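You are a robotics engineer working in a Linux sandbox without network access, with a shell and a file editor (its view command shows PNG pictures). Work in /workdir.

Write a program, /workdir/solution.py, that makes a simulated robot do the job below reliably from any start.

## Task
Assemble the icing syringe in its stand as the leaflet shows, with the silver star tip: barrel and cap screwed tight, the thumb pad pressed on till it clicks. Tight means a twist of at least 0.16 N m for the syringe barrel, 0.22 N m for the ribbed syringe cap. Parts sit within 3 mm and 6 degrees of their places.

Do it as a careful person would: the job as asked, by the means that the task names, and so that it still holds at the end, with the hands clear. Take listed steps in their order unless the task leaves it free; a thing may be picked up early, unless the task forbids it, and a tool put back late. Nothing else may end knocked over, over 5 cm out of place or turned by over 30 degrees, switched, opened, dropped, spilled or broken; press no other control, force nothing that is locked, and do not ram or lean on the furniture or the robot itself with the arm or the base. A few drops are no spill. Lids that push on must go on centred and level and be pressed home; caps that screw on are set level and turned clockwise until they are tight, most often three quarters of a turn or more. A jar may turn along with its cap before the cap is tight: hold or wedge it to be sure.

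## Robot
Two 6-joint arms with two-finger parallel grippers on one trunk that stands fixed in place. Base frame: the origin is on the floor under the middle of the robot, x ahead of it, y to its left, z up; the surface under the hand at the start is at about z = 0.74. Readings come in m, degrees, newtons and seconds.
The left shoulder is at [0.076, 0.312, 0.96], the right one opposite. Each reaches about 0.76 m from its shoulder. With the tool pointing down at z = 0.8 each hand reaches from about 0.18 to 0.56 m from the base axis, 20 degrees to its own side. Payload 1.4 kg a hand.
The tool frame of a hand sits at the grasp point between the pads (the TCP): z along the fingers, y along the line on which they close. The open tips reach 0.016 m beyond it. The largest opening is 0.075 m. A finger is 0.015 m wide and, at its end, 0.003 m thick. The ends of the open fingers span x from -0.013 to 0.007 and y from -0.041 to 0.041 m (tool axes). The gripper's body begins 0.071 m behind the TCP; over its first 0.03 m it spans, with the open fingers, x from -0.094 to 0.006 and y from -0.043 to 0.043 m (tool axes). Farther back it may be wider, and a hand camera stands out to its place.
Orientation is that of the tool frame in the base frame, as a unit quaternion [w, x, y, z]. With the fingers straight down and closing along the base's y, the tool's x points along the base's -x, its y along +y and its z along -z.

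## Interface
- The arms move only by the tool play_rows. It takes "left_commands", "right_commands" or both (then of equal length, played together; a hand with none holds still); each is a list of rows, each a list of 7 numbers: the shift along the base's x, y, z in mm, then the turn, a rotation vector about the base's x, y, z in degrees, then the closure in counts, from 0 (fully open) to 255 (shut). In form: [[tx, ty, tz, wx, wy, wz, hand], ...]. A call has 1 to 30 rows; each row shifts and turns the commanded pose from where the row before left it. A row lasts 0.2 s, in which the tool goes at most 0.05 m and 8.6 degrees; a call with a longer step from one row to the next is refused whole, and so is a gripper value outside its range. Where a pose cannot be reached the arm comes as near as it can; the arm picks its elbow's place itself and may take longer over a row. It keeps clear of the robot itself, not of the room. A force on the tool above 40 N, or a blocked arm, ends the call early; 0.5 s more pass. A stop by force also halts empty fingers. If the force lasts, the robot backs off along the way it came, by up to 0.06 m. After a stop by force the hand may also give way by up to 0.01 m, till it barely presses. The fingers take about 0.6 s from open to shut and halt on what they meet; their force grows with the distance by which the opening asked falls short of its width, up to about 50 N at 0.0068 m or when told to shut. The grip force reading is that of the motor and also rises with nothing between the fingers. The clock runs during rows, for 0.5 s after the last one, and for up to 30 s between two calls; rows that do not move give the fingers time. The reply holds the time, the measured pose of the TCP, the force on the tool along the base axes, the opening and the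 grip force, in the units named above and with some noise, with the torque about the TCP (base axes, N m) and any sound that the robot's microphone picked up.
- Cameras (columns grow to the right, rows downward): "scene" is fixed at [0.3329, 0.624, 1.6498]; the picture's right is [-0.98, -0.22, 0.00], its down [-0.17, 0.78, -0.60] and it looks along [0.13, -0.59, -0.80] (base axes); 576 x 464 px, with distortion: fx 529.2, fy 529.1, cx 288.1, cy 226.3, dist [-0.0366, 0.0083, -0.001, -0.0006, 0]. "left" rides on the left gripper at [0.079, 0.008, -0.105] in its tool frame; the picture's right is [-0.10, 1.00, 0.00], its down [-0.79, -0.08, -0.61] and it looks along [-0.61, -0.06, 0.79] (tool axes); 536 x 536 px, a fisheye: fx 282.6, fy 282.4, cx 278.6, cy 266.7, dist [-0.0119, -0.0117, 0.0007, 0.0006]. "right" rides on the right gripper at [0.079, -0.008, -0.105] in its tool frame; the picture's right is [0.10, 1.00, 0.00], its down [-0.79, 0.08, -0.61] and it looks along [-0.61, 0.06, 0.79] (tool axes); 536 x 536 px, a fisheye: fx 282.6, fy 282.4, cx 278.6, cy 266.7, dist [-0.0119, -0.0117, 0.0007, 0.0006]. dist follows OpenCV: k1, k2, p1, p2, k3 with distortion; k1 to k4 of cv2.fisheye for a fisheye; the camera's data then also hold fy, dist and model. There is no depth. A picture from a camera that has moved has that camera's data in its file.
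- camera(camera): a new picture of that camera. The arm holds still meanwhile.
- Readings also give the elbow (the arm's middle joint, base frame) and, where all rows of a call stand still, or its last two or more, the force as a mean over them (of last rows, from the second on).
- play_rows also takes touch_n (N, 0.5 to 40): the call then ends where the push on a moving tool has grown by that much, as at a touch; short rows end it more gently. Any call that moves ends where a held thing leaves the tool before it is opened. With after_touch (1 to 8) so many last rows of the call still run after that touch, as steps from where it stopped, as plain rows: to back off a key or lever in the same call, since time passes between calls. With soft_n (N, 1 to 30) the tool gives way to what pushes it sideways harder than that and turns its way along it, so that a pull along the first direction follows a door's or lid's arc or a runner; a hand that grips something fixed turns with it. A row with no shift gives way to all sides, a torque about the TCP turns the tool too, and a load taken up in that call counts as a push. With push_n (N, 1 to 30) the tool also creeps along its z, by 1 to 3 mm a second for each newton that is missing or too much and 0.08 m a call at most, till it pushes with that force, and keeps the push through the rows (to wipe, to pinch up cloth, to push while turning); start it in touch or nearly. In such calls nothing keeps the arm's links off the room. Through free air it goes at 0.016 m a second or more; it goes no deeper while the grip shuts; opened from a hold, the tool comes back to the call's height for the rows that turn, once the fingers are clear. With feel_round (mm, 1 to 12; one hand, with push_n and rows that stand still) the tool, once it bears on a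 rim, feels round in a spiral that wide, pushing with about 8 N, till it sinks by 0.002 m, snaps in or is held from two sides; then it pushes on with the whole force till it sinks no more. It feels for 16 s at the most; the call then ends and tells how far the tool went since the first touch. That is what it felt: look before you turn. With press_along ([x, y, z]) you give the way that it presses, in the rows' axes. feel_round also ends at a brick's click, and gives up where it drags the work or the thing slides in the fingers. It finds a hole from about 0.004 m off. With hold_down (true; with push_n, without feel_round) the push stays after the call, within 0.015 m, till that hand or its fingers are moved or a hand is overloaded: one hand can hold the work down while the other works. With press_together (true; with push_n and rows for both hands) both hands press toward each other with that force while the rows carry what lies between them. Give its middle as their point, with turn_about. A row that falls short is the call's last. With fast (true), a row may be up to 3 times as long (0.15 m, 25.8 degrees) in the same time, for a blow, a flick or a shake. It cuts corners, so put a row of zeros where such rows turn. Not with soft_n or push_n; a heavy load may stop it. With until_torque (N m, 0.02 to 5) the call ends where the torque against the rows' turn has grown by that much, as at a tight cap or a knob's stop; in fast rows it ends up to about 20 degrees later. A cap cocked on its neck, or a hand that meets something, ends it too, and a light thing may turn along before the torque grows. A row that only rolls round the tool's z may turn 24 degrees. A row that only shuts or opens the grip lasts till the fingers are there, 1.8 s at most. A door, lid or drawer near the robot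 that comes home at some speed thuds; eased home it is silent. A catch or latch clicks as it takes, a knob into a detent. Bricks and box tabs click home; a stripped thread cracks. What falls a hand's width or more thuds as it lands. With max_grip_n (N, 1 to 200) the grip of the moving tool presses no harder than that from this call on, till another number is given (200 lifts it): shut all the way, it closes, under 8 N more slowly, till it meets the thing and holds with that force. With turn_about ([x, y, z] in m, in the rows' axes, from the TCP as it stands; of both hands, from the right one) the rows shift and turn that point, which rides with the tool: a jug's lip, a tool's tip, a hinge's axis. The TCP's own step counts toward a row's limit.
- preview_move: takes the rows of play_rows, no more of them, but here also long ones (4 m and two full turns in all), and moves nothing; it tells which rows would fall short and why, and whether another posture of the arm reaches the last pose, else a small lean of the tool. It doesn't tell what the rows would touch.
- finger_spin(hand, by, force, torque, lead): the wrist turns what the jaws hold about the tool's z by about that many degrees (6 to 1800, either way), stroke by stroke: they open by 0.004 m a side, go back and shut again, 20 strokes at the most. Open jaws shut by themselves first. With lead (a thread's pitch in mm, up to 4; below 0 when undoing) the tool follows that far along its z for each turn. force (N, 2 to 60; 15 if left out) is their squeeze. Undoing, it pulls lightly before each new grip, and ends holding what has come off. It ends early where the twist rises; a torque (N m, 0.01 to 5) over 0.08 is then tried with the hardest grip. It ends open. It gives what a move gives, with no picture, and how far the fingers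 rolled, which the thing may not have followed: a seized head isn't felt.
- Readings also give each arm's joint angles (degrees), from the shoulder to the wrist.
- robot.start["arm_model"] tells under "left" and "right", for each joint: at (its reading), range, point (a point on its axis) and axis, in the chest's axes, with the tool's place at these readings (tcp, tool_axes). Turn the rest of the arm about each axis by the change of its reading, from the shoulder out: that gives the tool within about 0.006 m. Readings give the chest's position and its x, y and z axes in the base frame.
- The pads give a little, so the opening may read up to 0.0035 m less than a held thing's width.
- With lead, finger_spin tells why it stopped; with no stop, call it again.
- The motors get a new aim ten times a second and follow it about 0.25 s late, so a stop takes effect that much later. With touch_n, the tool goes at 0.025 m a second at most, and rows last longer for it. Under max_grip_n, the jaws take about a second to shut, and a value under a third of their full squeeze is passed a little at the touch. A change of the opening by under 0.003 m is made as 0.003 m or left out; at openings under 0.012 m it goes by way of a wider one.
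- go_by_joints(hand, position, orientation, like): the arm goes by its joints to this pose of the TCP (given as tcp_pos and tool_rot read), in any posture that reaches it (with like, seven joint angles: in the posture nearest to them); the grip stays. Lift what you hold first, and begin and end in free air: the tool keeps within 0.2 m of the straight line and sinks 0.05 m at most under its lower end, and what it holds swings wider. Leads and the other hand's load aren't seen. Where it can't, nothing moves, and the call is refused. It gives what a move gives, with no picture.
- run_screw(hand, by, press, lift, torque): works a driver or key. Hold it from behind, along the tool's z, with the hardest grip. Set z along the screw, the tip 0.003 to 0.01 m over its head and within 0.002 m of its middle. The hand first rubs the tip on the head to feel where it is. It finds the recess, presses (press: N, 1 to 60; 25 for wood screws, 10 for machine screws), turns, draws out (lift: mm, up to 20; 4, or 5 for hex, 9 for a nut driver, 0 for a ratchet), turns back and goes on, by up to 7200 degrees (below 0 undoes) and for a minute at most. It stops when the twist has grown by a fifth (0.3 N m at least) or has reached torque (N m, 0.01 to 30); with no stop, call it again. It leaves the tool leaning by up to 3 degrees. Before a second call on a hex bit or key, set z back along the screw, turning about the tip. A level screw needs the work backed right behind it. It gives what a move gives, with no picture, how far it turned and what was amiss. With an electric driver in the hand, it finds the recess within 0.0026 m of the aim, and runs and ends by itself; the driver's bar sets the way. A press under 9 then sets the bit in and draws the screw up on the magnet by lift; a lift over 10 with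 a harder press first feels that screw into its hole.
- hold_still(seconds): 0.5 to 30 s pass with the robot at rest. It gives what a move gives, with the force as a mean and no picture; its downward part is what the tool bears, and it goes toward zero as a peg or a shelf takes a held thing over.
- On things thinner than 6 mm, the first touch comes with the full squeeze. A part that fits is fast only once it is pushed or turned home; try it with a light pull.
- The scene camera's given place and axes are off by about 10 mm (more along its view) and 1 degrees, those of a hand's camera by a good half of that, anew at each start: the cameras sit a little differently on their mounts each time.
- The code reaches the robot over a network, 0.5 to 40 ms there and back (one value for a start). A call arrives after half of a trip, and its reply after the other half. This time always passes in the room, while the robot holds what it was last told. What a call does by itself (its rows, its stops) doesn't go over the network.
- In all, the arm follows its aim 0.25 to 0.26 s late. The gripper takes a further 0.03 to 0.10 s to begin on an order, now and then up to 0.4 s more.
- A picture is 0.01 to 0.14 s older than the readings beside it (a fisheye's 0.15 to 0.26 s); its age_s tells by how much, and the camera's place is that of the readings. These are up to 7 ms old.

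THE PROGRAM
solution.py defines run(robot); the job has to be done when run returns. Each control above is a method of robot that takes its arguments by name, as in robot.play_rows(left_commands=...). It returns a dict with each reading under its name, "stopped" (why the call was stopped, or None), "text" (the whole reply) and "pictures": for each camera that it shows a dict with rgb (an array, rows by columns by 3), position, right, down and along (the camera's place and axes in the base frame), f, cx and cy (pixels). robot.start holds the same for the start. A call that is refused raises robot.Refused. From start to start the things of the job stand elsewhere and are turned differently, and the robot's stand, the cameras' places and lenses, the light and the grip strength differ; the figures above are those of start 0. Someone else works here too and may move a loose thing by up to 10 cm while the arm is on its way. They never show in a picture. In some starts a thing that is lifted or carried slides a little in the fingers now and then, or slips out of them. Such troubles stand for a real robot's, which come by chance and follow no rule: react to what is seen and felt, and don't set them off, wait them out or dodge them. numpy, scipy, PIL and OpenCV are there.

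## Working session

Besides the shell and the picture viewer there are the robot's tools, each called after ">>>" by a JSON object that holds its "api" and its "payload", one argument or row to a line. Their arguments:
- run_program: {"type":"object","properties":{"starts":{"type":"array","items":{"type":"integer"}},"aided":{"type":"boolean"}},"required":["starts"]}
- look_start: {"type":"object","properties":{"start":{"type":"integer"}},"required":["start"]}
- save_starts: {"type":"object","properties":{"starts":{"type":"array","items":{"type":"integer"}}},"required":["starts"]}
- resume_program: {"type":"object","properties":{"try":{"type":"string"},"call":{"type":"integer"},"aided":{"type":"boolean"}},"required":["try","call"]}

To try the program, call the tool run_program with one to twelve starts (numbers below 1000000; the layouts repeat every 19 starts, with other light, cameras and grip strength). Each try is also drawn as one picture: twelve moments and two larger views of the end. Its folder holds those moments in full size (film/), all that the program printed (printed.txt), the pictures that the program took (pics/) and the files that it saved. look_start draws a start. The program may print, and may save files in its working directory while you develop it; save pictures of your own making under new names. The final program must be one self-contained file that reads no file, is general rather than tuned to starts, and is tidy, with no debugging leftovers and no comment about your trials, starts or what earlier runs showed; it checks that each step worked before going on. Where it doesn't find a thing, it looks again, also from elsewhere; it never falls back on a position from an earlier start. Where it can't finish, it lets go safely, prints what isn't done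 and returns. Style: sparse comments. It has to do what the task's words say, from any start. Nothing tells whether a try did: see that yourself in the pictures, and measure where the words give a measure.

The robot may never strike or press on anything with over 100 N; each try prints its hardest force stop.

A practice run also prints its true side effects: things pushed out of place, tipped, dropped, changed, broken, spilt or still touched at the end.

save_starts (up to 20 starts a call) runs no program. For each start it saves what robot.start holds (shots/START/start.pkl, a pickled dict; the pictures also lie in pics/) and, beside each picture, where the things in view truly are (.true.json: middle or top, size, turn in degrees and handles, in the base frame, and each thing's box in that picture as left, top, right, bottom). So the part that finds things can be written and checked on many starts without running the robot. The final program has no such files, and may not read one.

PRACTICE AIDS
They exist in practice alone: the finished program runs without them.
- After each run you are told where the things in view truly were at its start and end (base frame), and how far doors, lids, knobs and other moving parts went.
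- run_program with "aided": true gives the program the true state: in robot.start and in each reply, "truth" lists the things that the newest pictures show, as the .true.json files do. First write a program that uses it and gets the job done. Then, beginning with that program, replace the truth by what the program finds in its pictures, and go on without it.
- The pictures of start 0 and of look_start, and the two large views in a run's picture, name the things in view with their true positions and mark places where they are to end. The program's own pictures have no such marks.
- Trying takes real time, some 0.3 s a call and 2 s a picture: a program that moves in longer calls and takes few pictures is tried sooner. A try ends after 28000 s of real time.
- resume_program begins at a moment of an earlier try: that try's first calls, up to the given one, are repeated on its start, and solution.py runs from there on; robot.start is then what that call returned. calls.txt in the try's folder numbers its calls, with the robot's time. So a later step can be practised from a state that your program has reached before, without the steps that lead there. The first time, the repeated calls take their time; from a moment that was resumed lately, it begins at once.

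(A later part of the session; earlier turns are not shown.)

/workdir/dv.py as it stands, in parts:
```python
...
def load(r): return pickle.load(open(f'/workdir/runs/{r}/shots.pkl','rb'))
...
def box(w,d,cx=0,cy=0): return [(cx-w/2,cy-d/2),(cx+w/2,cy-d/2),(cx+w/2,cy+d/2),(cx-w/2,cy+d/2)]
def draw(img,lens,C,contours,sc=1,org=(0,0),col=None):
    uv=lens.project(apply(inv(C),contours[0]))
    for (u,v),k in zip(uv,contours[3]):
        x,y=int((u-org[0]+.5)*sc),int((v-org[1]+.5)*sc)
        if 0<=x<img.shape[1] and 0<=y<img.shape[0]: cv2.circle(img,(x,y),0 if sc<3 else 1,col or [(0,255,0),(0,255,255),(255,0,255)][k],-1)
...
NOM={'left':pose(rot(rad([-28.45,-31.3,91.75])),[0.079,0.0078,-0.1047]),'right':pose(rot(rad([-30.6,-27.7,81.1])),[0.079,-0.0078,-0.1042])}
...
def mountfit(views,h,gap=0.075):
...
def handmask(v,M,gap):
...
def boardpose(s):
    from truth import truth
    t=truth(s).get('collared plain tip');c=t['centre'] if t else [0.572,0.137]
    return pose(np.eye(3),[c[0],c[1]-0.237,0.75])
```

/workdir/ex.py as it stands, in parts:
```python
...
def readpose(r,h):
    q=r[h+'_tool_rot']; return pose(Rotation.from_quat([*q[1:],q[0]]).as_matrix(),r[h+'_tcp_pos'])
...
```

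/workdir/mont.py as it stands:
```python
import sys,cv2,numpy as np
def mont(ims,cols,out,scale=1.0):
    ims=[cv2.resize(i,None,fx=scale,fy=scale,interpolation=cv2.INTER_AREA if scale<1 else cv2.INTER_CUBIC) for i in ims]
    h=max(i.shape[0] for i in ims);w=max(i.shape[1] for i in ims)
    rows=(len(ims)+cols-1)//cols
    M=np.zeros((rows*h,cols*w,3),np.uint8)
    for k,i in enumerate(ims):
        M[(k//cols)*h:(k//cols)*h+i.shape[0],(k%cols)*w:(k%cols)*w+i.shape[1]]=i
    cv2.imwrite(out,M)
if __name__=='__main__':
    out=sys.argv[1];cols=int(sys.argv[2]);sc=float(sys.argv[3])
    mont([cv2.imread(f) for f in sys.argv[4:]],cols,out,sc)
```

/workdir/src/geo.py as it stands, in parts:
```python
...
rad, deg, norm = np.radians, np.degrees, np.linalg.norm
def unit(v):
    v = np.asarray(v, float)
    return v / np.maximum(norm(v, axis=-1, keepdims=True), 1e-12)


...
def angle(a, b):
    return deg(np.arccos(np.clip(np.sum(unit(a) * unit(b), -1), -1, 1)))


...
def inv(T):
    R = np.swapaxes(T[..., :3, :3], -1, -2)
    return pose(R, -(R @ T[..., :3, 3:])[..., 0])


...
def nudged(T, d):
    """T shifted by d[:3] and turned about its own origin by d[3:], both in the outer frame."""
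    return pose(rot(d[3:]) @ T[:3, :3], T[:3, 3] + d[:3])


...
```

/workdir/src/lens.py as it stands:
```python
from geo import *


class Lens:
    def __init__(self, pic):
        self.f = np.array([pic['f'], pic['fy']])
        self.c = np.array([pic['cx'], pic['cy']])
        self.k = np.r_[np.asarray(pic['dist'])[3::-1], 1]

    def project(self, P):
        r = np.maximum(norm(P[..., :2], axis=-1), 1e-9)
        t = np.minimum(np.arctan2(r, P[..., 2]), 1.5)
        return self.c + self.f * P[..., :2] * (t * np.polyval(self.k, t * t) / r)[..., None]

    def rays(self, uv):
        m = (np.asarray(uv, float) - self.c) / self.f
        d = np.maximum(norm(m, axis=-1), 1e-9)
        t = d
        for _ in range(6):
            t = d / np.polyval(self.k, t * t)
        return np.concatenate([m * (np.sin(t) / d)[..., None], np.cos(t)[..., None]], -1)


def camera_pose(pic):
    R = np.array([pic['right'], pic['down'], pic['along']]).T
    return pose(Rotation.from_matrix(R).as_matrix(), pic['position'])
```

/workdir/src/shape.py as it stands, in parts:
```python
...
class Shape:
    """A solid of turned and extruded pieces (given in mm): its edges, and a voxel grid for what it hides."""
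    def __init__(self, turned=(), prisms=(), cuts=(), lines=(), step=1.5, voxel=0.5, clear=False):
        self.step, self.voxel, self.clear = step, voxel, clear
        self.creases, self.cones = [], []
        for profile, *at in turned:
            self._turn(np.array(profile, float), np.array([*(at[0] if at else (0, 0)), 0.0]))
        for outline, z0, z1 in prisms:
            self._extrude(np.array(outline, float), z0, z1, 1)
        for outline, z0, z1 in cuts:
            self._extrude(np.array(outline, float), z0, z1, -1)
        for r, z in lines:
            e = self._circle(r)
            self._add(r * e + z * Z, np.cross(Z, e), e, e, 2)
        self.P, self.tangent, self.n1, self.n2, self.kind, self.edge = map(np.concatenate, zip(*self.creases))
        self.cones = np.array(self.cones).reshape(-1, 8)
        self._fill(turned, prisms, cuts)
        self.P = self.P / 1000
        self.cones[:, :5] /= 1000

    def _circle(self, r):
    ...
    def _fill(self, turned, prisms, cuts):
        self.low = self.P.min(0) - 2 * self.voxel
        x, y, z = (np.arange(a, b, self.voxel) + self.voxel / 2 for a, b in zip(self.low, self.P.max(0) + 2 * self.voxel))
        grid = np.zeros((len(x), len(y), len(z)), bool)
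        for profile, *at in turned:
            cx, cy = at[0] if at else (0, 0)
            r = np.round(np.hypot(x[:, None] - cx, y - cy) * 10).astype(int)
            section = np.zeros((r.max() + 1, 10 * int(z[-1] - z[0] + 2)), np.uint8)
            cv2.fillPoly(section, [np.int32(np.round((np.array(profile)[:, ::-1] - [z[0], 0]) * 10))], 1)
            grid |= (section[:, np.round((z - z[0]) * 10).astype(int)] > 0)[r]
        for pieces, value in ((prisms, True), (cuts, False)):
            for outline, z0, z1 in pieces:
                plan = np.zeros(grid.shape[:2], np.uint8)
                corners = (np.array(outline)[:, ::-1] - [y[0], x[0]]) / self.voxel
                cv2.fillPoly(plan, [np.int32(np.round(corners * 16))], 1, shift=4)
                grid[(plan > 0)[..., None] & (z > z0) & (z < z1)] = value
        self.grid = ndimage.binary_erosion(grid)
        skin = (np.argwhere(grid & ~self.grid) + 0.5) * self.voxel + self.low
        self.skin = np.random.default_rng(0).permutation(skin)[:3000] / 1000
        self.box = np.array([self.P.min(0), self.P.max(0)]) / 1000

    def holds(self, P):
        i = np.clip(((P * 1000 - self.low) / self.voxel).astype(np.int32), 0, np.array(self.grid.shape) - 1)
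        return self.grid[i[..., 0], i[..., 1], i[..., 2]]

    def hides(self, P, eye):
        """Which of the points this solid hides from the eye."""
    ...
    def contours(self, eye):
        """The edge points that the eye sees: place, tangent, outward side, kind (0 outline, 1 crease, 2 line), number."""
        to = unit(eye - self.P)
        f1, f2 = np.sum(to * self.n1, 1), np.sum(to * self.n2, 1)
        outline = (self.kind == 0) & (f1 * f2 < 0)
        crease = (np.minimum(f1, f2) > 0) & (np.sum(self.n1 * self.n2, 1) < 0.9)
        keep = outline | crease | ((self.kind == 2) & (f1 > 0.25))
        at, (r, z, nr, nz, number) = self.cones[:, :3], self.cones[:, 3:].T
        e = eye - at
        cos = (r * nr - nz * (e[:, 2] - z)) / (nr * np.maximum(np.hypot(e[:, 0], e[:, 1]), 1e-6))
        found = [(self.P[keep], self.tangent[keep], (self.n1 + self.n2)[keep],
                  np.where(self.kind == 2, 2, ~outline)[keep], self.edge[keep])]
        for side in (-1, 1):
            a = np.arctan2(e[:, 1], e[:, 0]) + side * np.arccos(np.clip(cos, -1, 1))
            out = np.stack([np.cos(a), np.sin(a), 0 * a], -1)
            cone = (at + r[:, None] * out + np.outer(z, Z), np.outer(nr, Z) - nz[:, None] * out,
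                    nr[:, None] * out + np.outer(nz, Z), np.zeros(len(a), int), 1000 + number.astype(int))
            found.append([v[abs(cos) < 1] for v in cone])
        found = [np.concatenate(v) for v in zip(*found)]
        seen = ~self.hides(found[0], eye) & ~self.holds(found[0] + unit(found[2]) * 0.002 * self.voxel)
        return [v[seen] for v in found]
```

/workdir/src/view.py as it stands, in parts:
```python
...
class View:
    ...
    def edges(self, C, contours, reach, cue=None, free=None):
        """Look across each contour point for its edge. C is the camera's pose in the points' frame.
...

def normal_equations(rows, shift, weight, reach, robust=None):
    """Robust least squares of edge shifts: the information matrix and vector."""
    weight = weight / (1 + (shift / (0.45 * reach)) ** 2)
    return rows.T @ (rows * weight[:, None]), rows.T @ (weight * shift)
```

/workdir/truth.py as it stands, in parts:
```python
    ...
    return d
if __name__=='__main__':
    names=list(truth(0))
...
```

View /workdir/v/a.png

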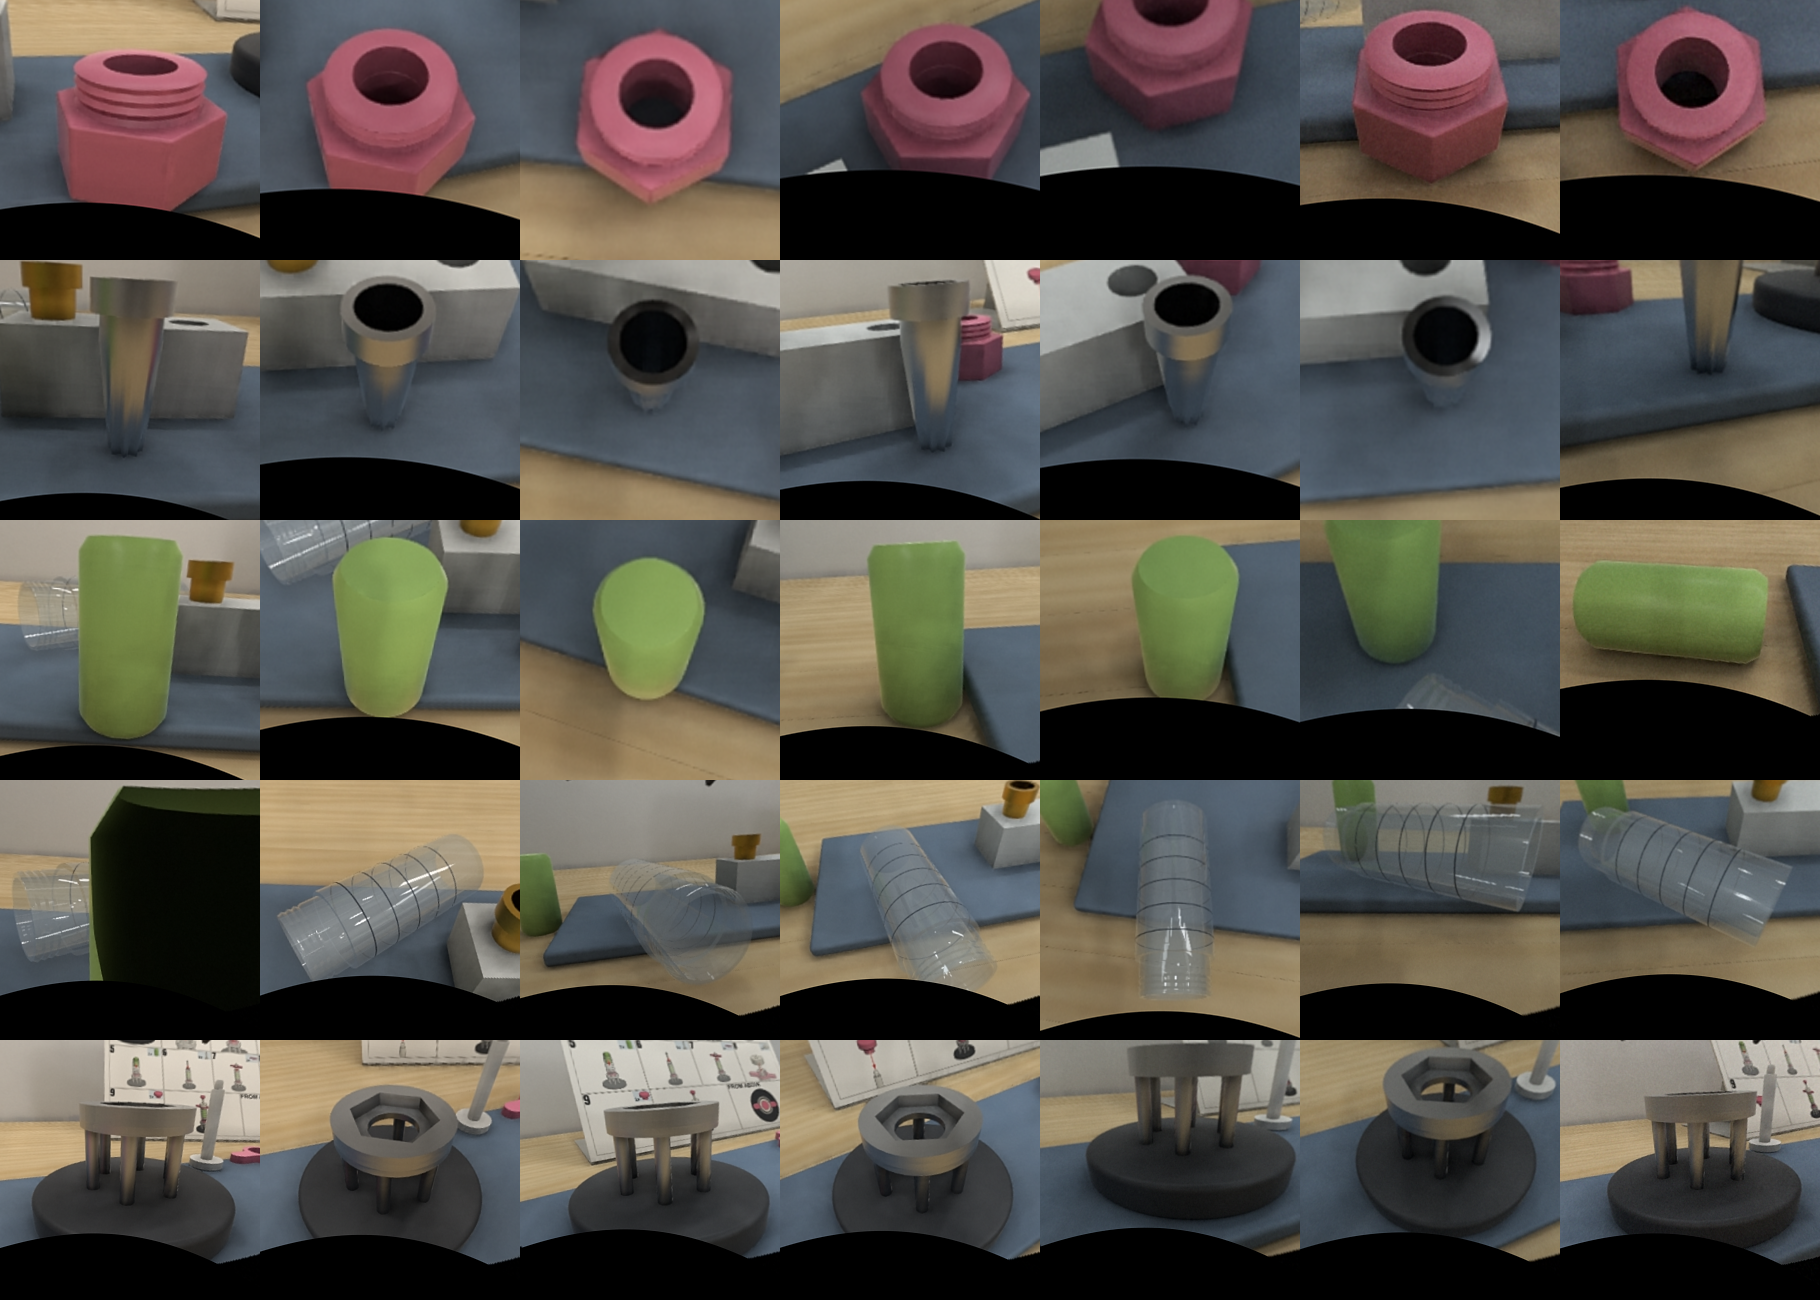

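View /workdir/v/b.png

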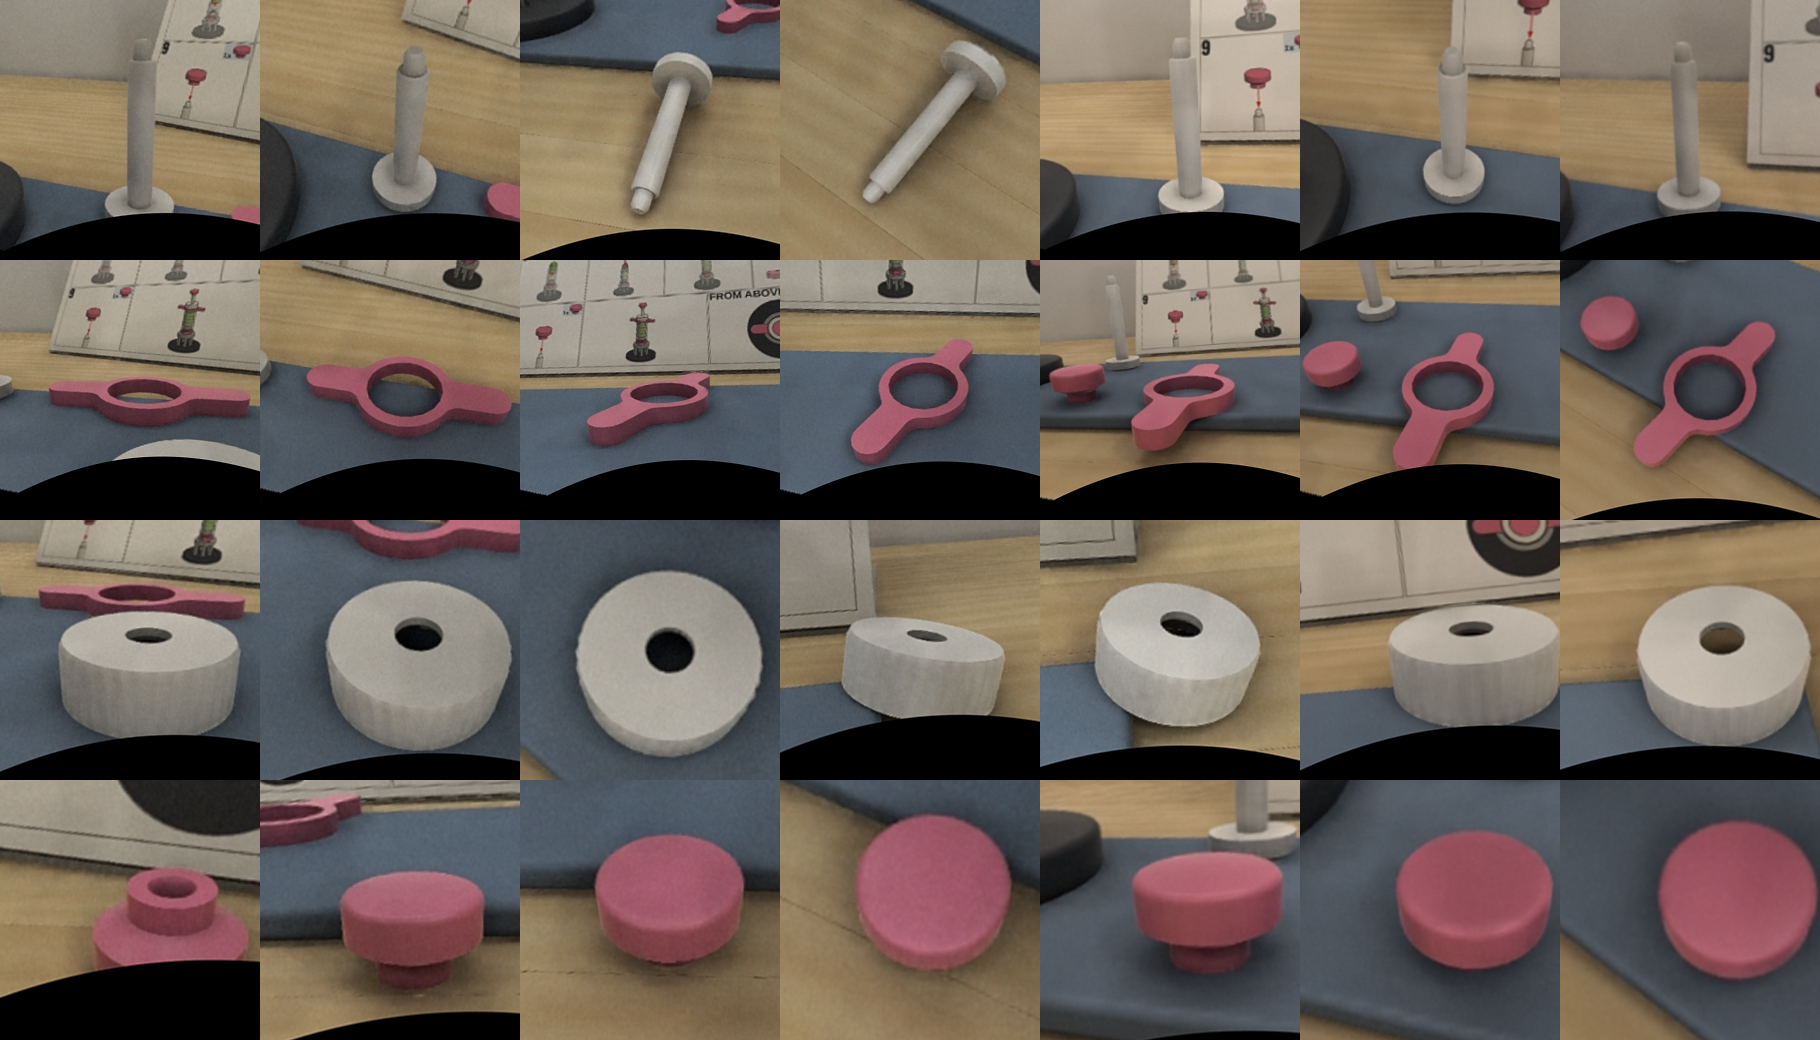

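```bash
cd /workdir; python - <<'E'
import re
s=open('src/shape.py').read()
s=s.replace("""        self.P, self.tangent, self.n1, self.n2, self.kind, self.edge = map(np.concatenate, zip(*self.creases))
        self.cones = np.array(self.cones).reshape(-1, 8)
        self._fill(turned, prisms, cuts)
        self.P = self.P / 1000
        self.cones[:, :5] /= 1000
""","""        P, tangent, n1, n2, kind, edge = map(np.concatenate, zip(*self.creases))
        self.cones = np.array(self.cones).reshape(-1, 8) / ([1000] * 5 + [1] * 3)
        self.box = np.array([P.min(0), P.max(0)]) / 1000
        self._fill(turned, prisms, cuts)
        P, e = P / 1000, 0.0015 * voxel
        real = np.where(kind == 1, self.holds(P + e * unit(n1 - n2)) & self.holds(P + e * unit(n2 - n1)),
                        self.holds(P - e * (n1 + n2)))
        self.P, self.tangent, self.n1, self.n2, self.kind, self.edge = (v[real] for v in (P, tangent, n1, n2, kind, edge))
        self._hollow()
""")
s=s.replace("""        self.low = self.P.min(0) - 2 * self.voxel
        x, y, z = (np.arange(a, b, self.voxel) + self.voxel / 2 for a, b in zip(self.low, self.P.max(0) + 2 * self.voxel))
""","""        self.low, high = self.box * 1000 + [[-2 * self.voxel], [2 * self.voxel]]
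        x, y, z = (np.arange(a, b, self.voxel) + self.voxel / 2 for a, b in zip(self.low, high))
""")
s=s.replace("""        self.grid = ndimage.binary_erosion(grid)
""","""        self.grid = grid

    def _hollow(self):
        grid, self.grid = self.grid, ndimage.binary_erosion(self.grid)
""")
s=s.replace("""        self.box = np.array([self.P.min(0), self.P.max(0)]) / 1000
""","")
s=s.replace("""        seen = ~self.hides(found[0], eye) & ~self.holds(found[0] + unit(found[2]) * 0.002 * self.voxel)
""","""        seen = ~self.hides(found[0], eye) & ~self.holds(found[0] + unit(found[2]) * 0.003 * self.voxel)
""")
open('src/shape.py','w').write(s)
s=open('src/view.py').read()
s=s.replace("weight = weight / (1 + (shift / (0.45 * reach)) ** 2)","weight = weight / (1 + (shift / (0.4 * reach)) ** 2) / (0.5 * reach) ** 2").replace(", robust=None","")
open('src/view.py','w').write(s)
E
cat > models.py <<'E'
from dv import *
def ngon(r,n,a0=0): return [(r*np.cos(a),r*np.sin(a)) for a in a0+np.arange(n)*2*np.pi/n]
def hexa(af): return ngon(af/np.sqrt(3),6,np.pi/6)
def wings(R,w,L):
    a=np.arcsin(w/R)
    half=[(L-w+w*np.cos(t),w*np.sin(t)) for t in np.linspace(-np.pi/2,np.pi/2,13)]+[(R*np.cos(t),R*np.sin(t)) for t in np.linspace(a,np.pi-a,25)]
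    return half+[(-x,-y) for x,y in half]
D={
'stand':(dict(R=60,h=14,c=1.5,pr=3.5,pR=23,z0=50,rR=31,H=64,ri=14,zf=56,af=42),lambda R,h,c,pr,pR,z0,rR,H,ri,zf,af:dict(turned=[([(0,0),(R,0),(R,h-c),(R-c,h),(0,h)],),([(ri,z0),(rR,z0),(rR,H),(18,H),(18,zf),(ri,zf)],)]+[([(0,h-3),(pr,h-3),(pr,z0+2),(0,z0+2)],p) for p in ngon(pR,6)],cuts=[(hexa(af),zf,H+0.01)],step=2)),
'nose':(dict(af=40,hh=19,nr=16.5,H=30,ri=9.7,c=1),lambda af,hh,nr,H,ri,c:dict(turned=[([(ri,0),(nr-3,0),(nr-3,hh-2),(nr,hh-2),(nr,H-c),(nr-c,H),(ri,H)],)],prisms=[(hexa(af),0,hh)],cuts=[(ngon(ri-.3,24),-1,hh+1)])),
'star':(dict(r0=5,r1=9.3,zc=43,R=12,H=53,ri=9),lambda r0,r1,zc,R,H,ri:dict(turned=[([(0,0),(r0,0),(r1,zc),(R,zc),(R,H),(ri,H),(ri-2,30),(0,30)],)])),
'roll':(dict(r0=13.5,R=16,c=5,H=62,cb=5,rb=13.5),lambda r0,R,c,H,cb,rb:dict(turned=[([(0,0),(rb,0),(R,cb),(R,H-c),(r0,H),(0,H)],)])),
'barrel':(dict(R=22,zs=92,nr=19,H=112,l0=30,dl=13),lambda R,zs,nr,H,l0,dl:dict(turned=[([(0,0),(R,0),(R,zs),(nr,zs),(nr,H),(0,H)],)],lines=[(R,l0+i*dl) for i in range(5)])),
'plunger':(dict(R=16.5,h=6,r=6,zs=75,rs=4,H=84,c=1),lambda R,h,r,zs,rs,H,c:dict(turned=[([(0,0),(R,0),(R,h),(r,h),(r,zs),(rs,zs),(rs,H-2),(rs-c,H),(0,H)],)])),
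'winged':(dict(R=25.5,w=10,L=53,H=9,ri=19.5),lambda R,w,L,H,ri:dict(prisms=[(wings(R,w,L),0,H)],cuts=[(ngon(ri,60),0,H)])),
'cap':(dict(R=24.5,H=17,ri=6.7,t=3),lambda R,H,ri,t:dict(turned=[([(21,0),(R,0),(R,H),(ri,H),(ri,H-t),(21,H-t)],)])),
'thumb':(dict(ri=4.2,r=9,z1=7,z2=10,R=16,H=20,c=1),lambda ri,r,z1,z2,R,H,c:dict(turned=[([(ri,0),(r,0),(r,z1),(R,z2),(R,H-c),(R-c,H),(0,H),(0,10),(ri,10)],)],step=1.2)),
'board':(dict(w=140,l=800,t=10),lambda w,l,t:dict(prisms=[(box(w,l),-t,0)],step=6,voxel=2)),
'table':(dict(x0=-330,x1=470,y0=-680,y1=680),lambda x0,x1,y0,y1:dict(prisms=[([(x0,y0),(x1,y0),(x1,y1),(x0,y1)],-40,-10)],step=15,voxel=5)),
'block':(dict(x0=-20,x1=20,y0=170,y1=255,h=36),lambda x0,x1,y0,y1,h:dict(prisms=[([(x0,y0),(x1,y0),(x1,y1),(x0,y1)],0,h)],step=2.5,voxel=1)),
}
import os,json
if os.path.exists('/workdir/dims.json'):
    for k,v in json.load(open('/workdir/dims.json')).items(): D[k][0].update({a:b for a,b in v.items() if a in D[k][0]})
def make(n,**ch): return Shape(**D[n][1](**{**D[n][0],**ch}))
def ramp(x,a,b): return np.float32(np.clip((x-a)/(b-a),0,1))
def cues(v):
    r,g,b=np.moveaxis(v.log,2,0)
    c=dict(blue=ramp(b-r,-0.1,0.1),wood=ramp(r-b,0.3,0.45)*ramp(g,4.3,4.6),pink=ramp(r-g,0.35,0.5),green=ramp(g-r,-0.05,0.1)*ramp(g-b,0.2,0.4))
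    c['white']=ramp(r-b,0.45,0.3)*ramp(r-b,-0.15,0)*ramp(g,4.3,4.7)
    return c
CUE=dict(board='blue',table='wood',nose='pink',winged='pink',thumb='pink',roll='green',plunger='white',cap='white',block='white')
E
cat > t_board.py <<'E'
from models import *
SH={n:make(n) for n in('board','table','block')}
def scenefit(v,Tr,M,B,m=None,reaches=(40,40,30,20,12,8,5,4,3,2.5,2.5,2.5)):
    sig=np.array([.008]*3+[.05]*3);m=np.zeros(6) if m is None else m;cu=cues(v);T0=inv(B)@Tr
    for reach in reaches:
        T=nudged(T0,m);C=T@M;H=np.zeros((6,6));g=np.zeros(6);info={}
        for n,sh in SH.items():
            if n=='block' and reach>10: continue
            cs=sh.contours(C[:3,3])
            if reach>3.5 or n=='table': cs=[c[cs[3]==0] for c in cs]
            ok=angle(cs[0]-C[:3,3],C[:3,2])<62;cs=[c[ok] for c in cs]
            if ok.sum()<2: continue
            P,a,r,w=v.edges(C,cs,reach,cu[CUE[n]])
            if n=='table': w=w*0.3
            h_,g_=normal_equations(-np.c_[a,np.cross(P-T[:3,3],a)],r,w,reach);H+=h_;g+=g_;info[n]=(cs,r,w)
        m=m+np.linalg.solve(H+np.diag(sig**-2),g-m/sig**2)
    return m,info,H
if __name__=='__main__':
  out=[];ims=[]
  for st in (0,4,9,13):
    S=load(f'005_start{st}');B=boardpose(st)
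    for h in NOM:
        SS=[s for s in S if s['cam']==h];vs=[View(s['pic']) for s in SS]
        M,m=mountfit(vs[:3],h);print(st,h);ms=[]
        for k,(s,v) in enumerate(zip(SS,vs)):
            v.free=handmask(v,M,0.075)
            Tr=readpose(s['read'],h)
            d,info,H=scenefit(v,Tr,M,B);sd=np.sqrt(np.diag(np.linalg.inv(H+np.eye(6))))
            if st==0 or k<2: print('  ',(d[:3]*1000).round(1),deg(d[3:]).round(1),{n:float(np.median(abs(r[w>0.25])).round(2)) for n,(c,r,w) in info.items() if (w>.25).any()},'sd',(sd[:3]*1000).round(1))
            if st==0 and h=='left' and k in(0,4,6): 
                im=v.rgb[...,::-1].copy();im=cv2.resize(im,None,fx=1.2,fy=1.2)
                for c,_,_ in info.values(): draw(im,v.lens,inv(B)@nudged(Tr,d)@M,c,1.2,col=(0,0,255))
                ims.append(im[:500])
  mont(ims,3,'v/a.png')
E
python t_board.py 2>&1 | grep -v Warn
```

```text
0 left
   [-5.7 10.1  1.3] [-0.3  1.   2.2] {'board': 0.24, 'block': 0.19} sd [0.6 0.6 0.7]
   [-3.7  0.1  1.8] [-0.6  0.8  2.9] {'board': 0.21, 'block': 0.2} sd [0.6 0.5 0.6]
   [-0.3  0.5  0.1] [-1.1 -0.2  3. ] {'board': 0.25, 'block': 0.19} sd [0.8 0.7 0.7]
   [-2.9 -0.9 -0.4] [-1.9  1.1  2. ] {'board': 0.85, 'block': 0.16} sd [0.5 0.8 0.6]
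   [-0.1  1.   3.3] [-1.4 -1.2  2.2] {'board': 0.37, 'block': 0.27} sd [0.6 0.8 0.8]
   [ -3.4 -11.1   5.5] [-0.4  0.8  3.5] {'board': 0.34, 'table': 1.56, 'block': 0.37} sd [0.9 1.4 1.2]
   [-3.7  5.5  3.1] [0.4 2.6 2.4] {'board': 0.37} sd [0.7 4.1 0.7]
   [-3.4 -1.1  4.8] [-0.7  0.5  1.9] {'board': 0.33, 'block': 0.54} sd [0.8 2.3 1.4]
   [-4.5 12.6  1.4] [-0.9  1.1  2.4] {'board': 0.37, 'block': 0.11} sd [0.7 0.5 0.9]
   [-4.3 -0.7 -1.4] [-1.4  0.   2. ] {'board': 0.54, 'block': 0.29} sd [0.8 0.7 1.3]
   [-5.9 13.6  6.9] [0.9 2.2 2.7] {'board': 0.36} sd [0.8 3.2 1.2]
   [-4.2 11.7  8.1] [0.7 2.4 2.7] {'board': 0.41} sd [0.7 2.7 1.4]
   [-5.9 -2.1  2.4] [-2.4  0.4  1.9] {'board': 0.5, 'block': 0.27} sd [0.8 0.9 1.3]
   [-5.   1.1  0.4] [-0.7  0.6  3. ] {'board': 0.45, 'block': 0.36} sd [0.7 0.8 1.2]
   [-0.7  1.3  1.4] [-0.5  0.1  2.7] {'board': 0.14, 'block': 0.33} sd [0.8 0.7 0.6]
0 right
   [-1.9  6.   5.3] [-0.7 -1.5 -0.5] {'board': 0.29, 'block': 0.46} sd [0.7 1.2 0.6]
   [1.4 1.4 9.4] [-0.9  0.5 -1. ] {'board': 0.12} sd [0.9 0.8 1.3]
   [ 0.  -6.8  0.1] [-0.  -0.9 -1.1] {'board': 0.37} sd [1.1 1.4 0.9]
   [-0.1 12.5  5. ] [-0.2 -0.7 -0.8] {'board': 0.28, 'block': 0.25} sd [0.6 1.6 0.8]
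   [ 1.1 -2.  10.8] [-0.8  0.6 -0.9] {'board': 0.18} sd [1.  0.8 1.7]
   [-4.7  4.2  7. ] [-0.8 -1.7 -0.5] {'board': 0.45} sd [0.7 2.3 1.1]
   [-2.1 -1.   5.3] [-0.2 -1.3 -0.3] {'board': 0.08} sd [1.3 0.8 0.9]
   [ 0.7 -0.6  5.5] [-0.7 -0.5 -1.9] {'board': 0.3} sd [0.5 0.5 0.6]
   [-3.5  1.7 13.6] [ 0.1  0.3 -0.2] {'board': 0.37} sd [0.6 0.8 2.1]
   [ 1.6 -1.4  5.4] [-1.3 -0.9 -0.5] {'board': 0.21, 'block': 0.6} sd [0.9 1.4 1. ]
   [-7.6  4.4  7. ] [-0.8 -1.1 -1. ] {'board': 0.53, 'block': 0.26} sd [0.9 3.  1.3]
   [ 1.9 -1.9  3.2] [-0.4 -2.  -0.5] {'board': 0.3} sd [1.  0.9 1.1]
   [-2.7 -2.8  0.6] [ 0.  -1.8 -0.9] {'board': 0.48} sd [1.  1.3 1.3]
   [-5.2  5.3  6.2] [ 0.3 -1.7 -0.9] {'board': 0.45} sd [0.7 2.5 3.7]
   [-1.8  3.1  6.5] [-1.3 -0.5 -1.6] {'board': 0.39, 'block': 0.41} sd [0.5 3.  0.7]
4 left
   [-6.8 -6.3  4. ] [-2.7 -3.  -1. ] {'board': 0.27, 'table': 0.93, 'block': 0.24} sd [0.6 0.4 0.6]
   [-1.6  4.7  7.4] [-2.  -3.1 -0.4] {'board': 0.81, 'table': 1.47, 'block': 0.65} sd [0.7 0.7 0.9]
4 right
   [-5.8 10.5  1. ] [ 0.5 -1.5 -1.9] {'board': 0.48, 'block': 0.43} sd [0.9 1.1 1. ]
   [0.9 4.1 8.1] [ 0.8 -0.2 -1.5] {'board': 0.32, 'table': 1.77, 'block': 0.62} sd [0.7 1.4 1. ]
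9 left
   [-3.5  5.7  3.5] [-2.3 -1.6  2.6] {'board': 0.33, 'block': 0.25} sd [0.7 0.6 0.6]
   [-2.2  0.3  3.8] [-1.3 -2.9  3.5] {'board': 0.23, 'block': 0.23} sd [0.6 0.4 0.5]
9 right
   [-2.4  1.2  2.4] [-1.3  1.9  0.1] {'board': 0.31, 'block': 0.52} sd [1.  1.2 0.5]
   [2.1 0.6 3. ] [-0.2  3.7 -0.7] {'board': 0.11} sd [1.1 0.8 0.8]
13 left
   [-2.9  8.5  3.7] [ 0.4 -0.8 -1.2] {'board': 0.24, 'block': 0.22} sd [0.7 0.8 0.7]
   [-4.   0.4  3.3] [ 0.6 -0.4 -1. ] {'board': 0.24, 'block': 0.18} sd [0.6 0.5 0.8]
13 right
   [-4.2  2.4  4.6] [ 1.   1.  -3.3] {'board': 0.29, 'block': 0.3} sd [0.8 1.1 0.8]
   [ 0.4 -0.6  9.2] [ 1.7  2.1 -3.5] {'board': 0.25} sd [0.8 0.7 1.4]
```

View /workdir/v/a.png

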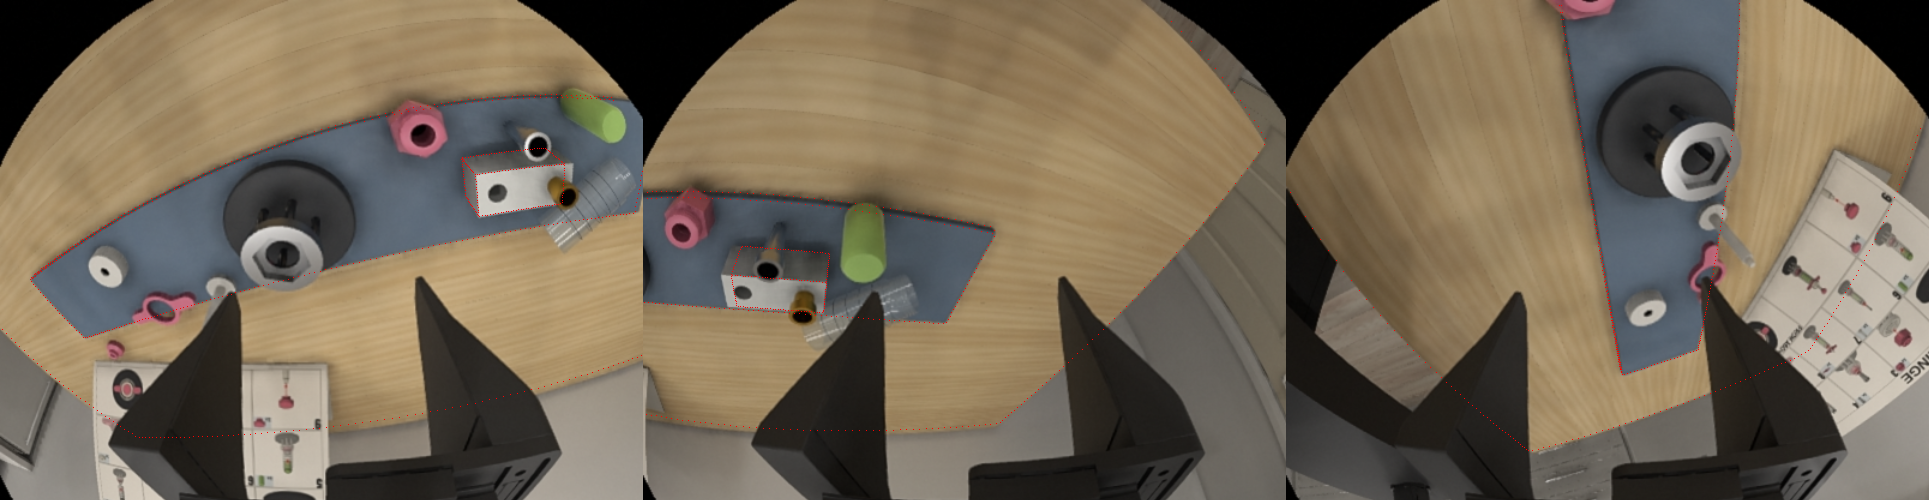

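```bash
cd /workdir; ls -la . src runs
```

```text
.:
total 184
drwxr-xr-x  9 agent agent   4096 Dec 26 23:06 .
drwxr-xr-x 22 root  root    4096 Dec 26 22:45 ..
drwxr-xr-x  2 agent agent   4096 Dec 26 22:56 __pycache__
-rw-r--r--  1 agent agent 105559 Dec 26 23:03 board.pkl
-rw-r--r--  1 agent agent   4394 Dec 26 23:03 dv.py
-rw-r--r--  1 agent agent   2784 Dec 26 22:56 ex.py
-rw-r--r--  1 agent agent   1851 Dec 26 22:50 kin.py
-rw-r--r--  1 agent agent   3034 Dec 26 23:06 models.py
-rw-r--r--  1 agent agent    608 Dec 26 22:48 mont.py
drwxr-xr-x  2 agent agent   4096 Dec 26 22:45 pics
drwxr-xr-x 16 agent agent   4096 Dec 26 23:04 runs
drwxr-xr-x 21 agent agent   4096 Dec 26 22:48 shots
-rw-r--r--  1 agent agent   1444 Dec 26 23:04 solution.py
drwxr-xr-x  3 agent agent   4096 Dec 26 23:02 src
drwxr-xr-x  3 agent agent   4096 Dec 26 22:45 start0
-rw-r--r--  1 agent agent   1857 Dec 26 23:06 t_board.py
-rw-r--r--  1 agent agent   2616 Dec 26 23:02 t_finger.py
-rw-r--r--  1 agent agent    614 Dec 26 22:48 truth.py
drwxr-xr-x  2 agent agent   4096 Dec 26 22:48 v

runs:
total 64
drwxr-xr-x 16 agent agent 4096 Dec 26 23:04 .
drwxr-xr-x  9 agent agent 4096 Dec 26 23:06 ..
drwxr-xr-x  3 agent agent 4096 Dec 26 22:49 002_start7
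drwxr-xr-x  4 agent agent 4096 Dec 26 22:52 003_start0
drwxr-xr-x  4 agent agent 4096 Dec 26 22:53 004_start0
drwxr-xr-x  4 agent agent 4096 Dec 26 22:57 005_start0
drwxr-xr-x  4 agent agent 4096 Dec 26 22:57 005_start13
drwxr-xr-x  4 agent agent 4096 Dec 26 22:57 005_start4
drwxr-xr-x  4 agent agent 4096 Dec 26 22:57 005_start9
drwxr-xr-x  4 agent agent 4096 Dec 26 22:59 006_start0
drwxr-xr-x  4 agent agent 4096 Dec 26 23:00 006_start13
drwxr-xr-x  4 agent agent 4096 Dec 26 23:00 006_start9
drwxr-xr-x  4 agent agent 4096 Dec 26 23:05 007_start0
drwxr-xr-x  4 agent agent 4096 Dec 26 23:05 007_start15
drwxr-xr-x  4 agent agent 4096 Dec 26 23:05 007_start2
drwxr-xr-x  4 agent agent 4096 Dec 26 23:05 007_start8

src:
total 36
drwxr-xr-x 3 agent agent 4096 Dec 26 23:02 .
drwxr-xr-x 9 agent agent 4096 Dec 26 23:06 ..
drwxr-xr-x 2 agent agent 4096 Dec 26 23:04 __pycache__
-rw-r--r-- 1 agent agent 3021 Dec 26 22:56 chain.py
-rw-r--r-- 1 agent agent 1922 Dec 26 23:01 geo.py
-rw-r--r-- 1 agent agent  907 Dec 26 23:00 lens.py
-rw-r--r-- 1 agent agent 6740 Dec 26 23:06 shape.py
-rw-r--r-- 1 agent agent 3182 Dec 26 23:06 view.py
```

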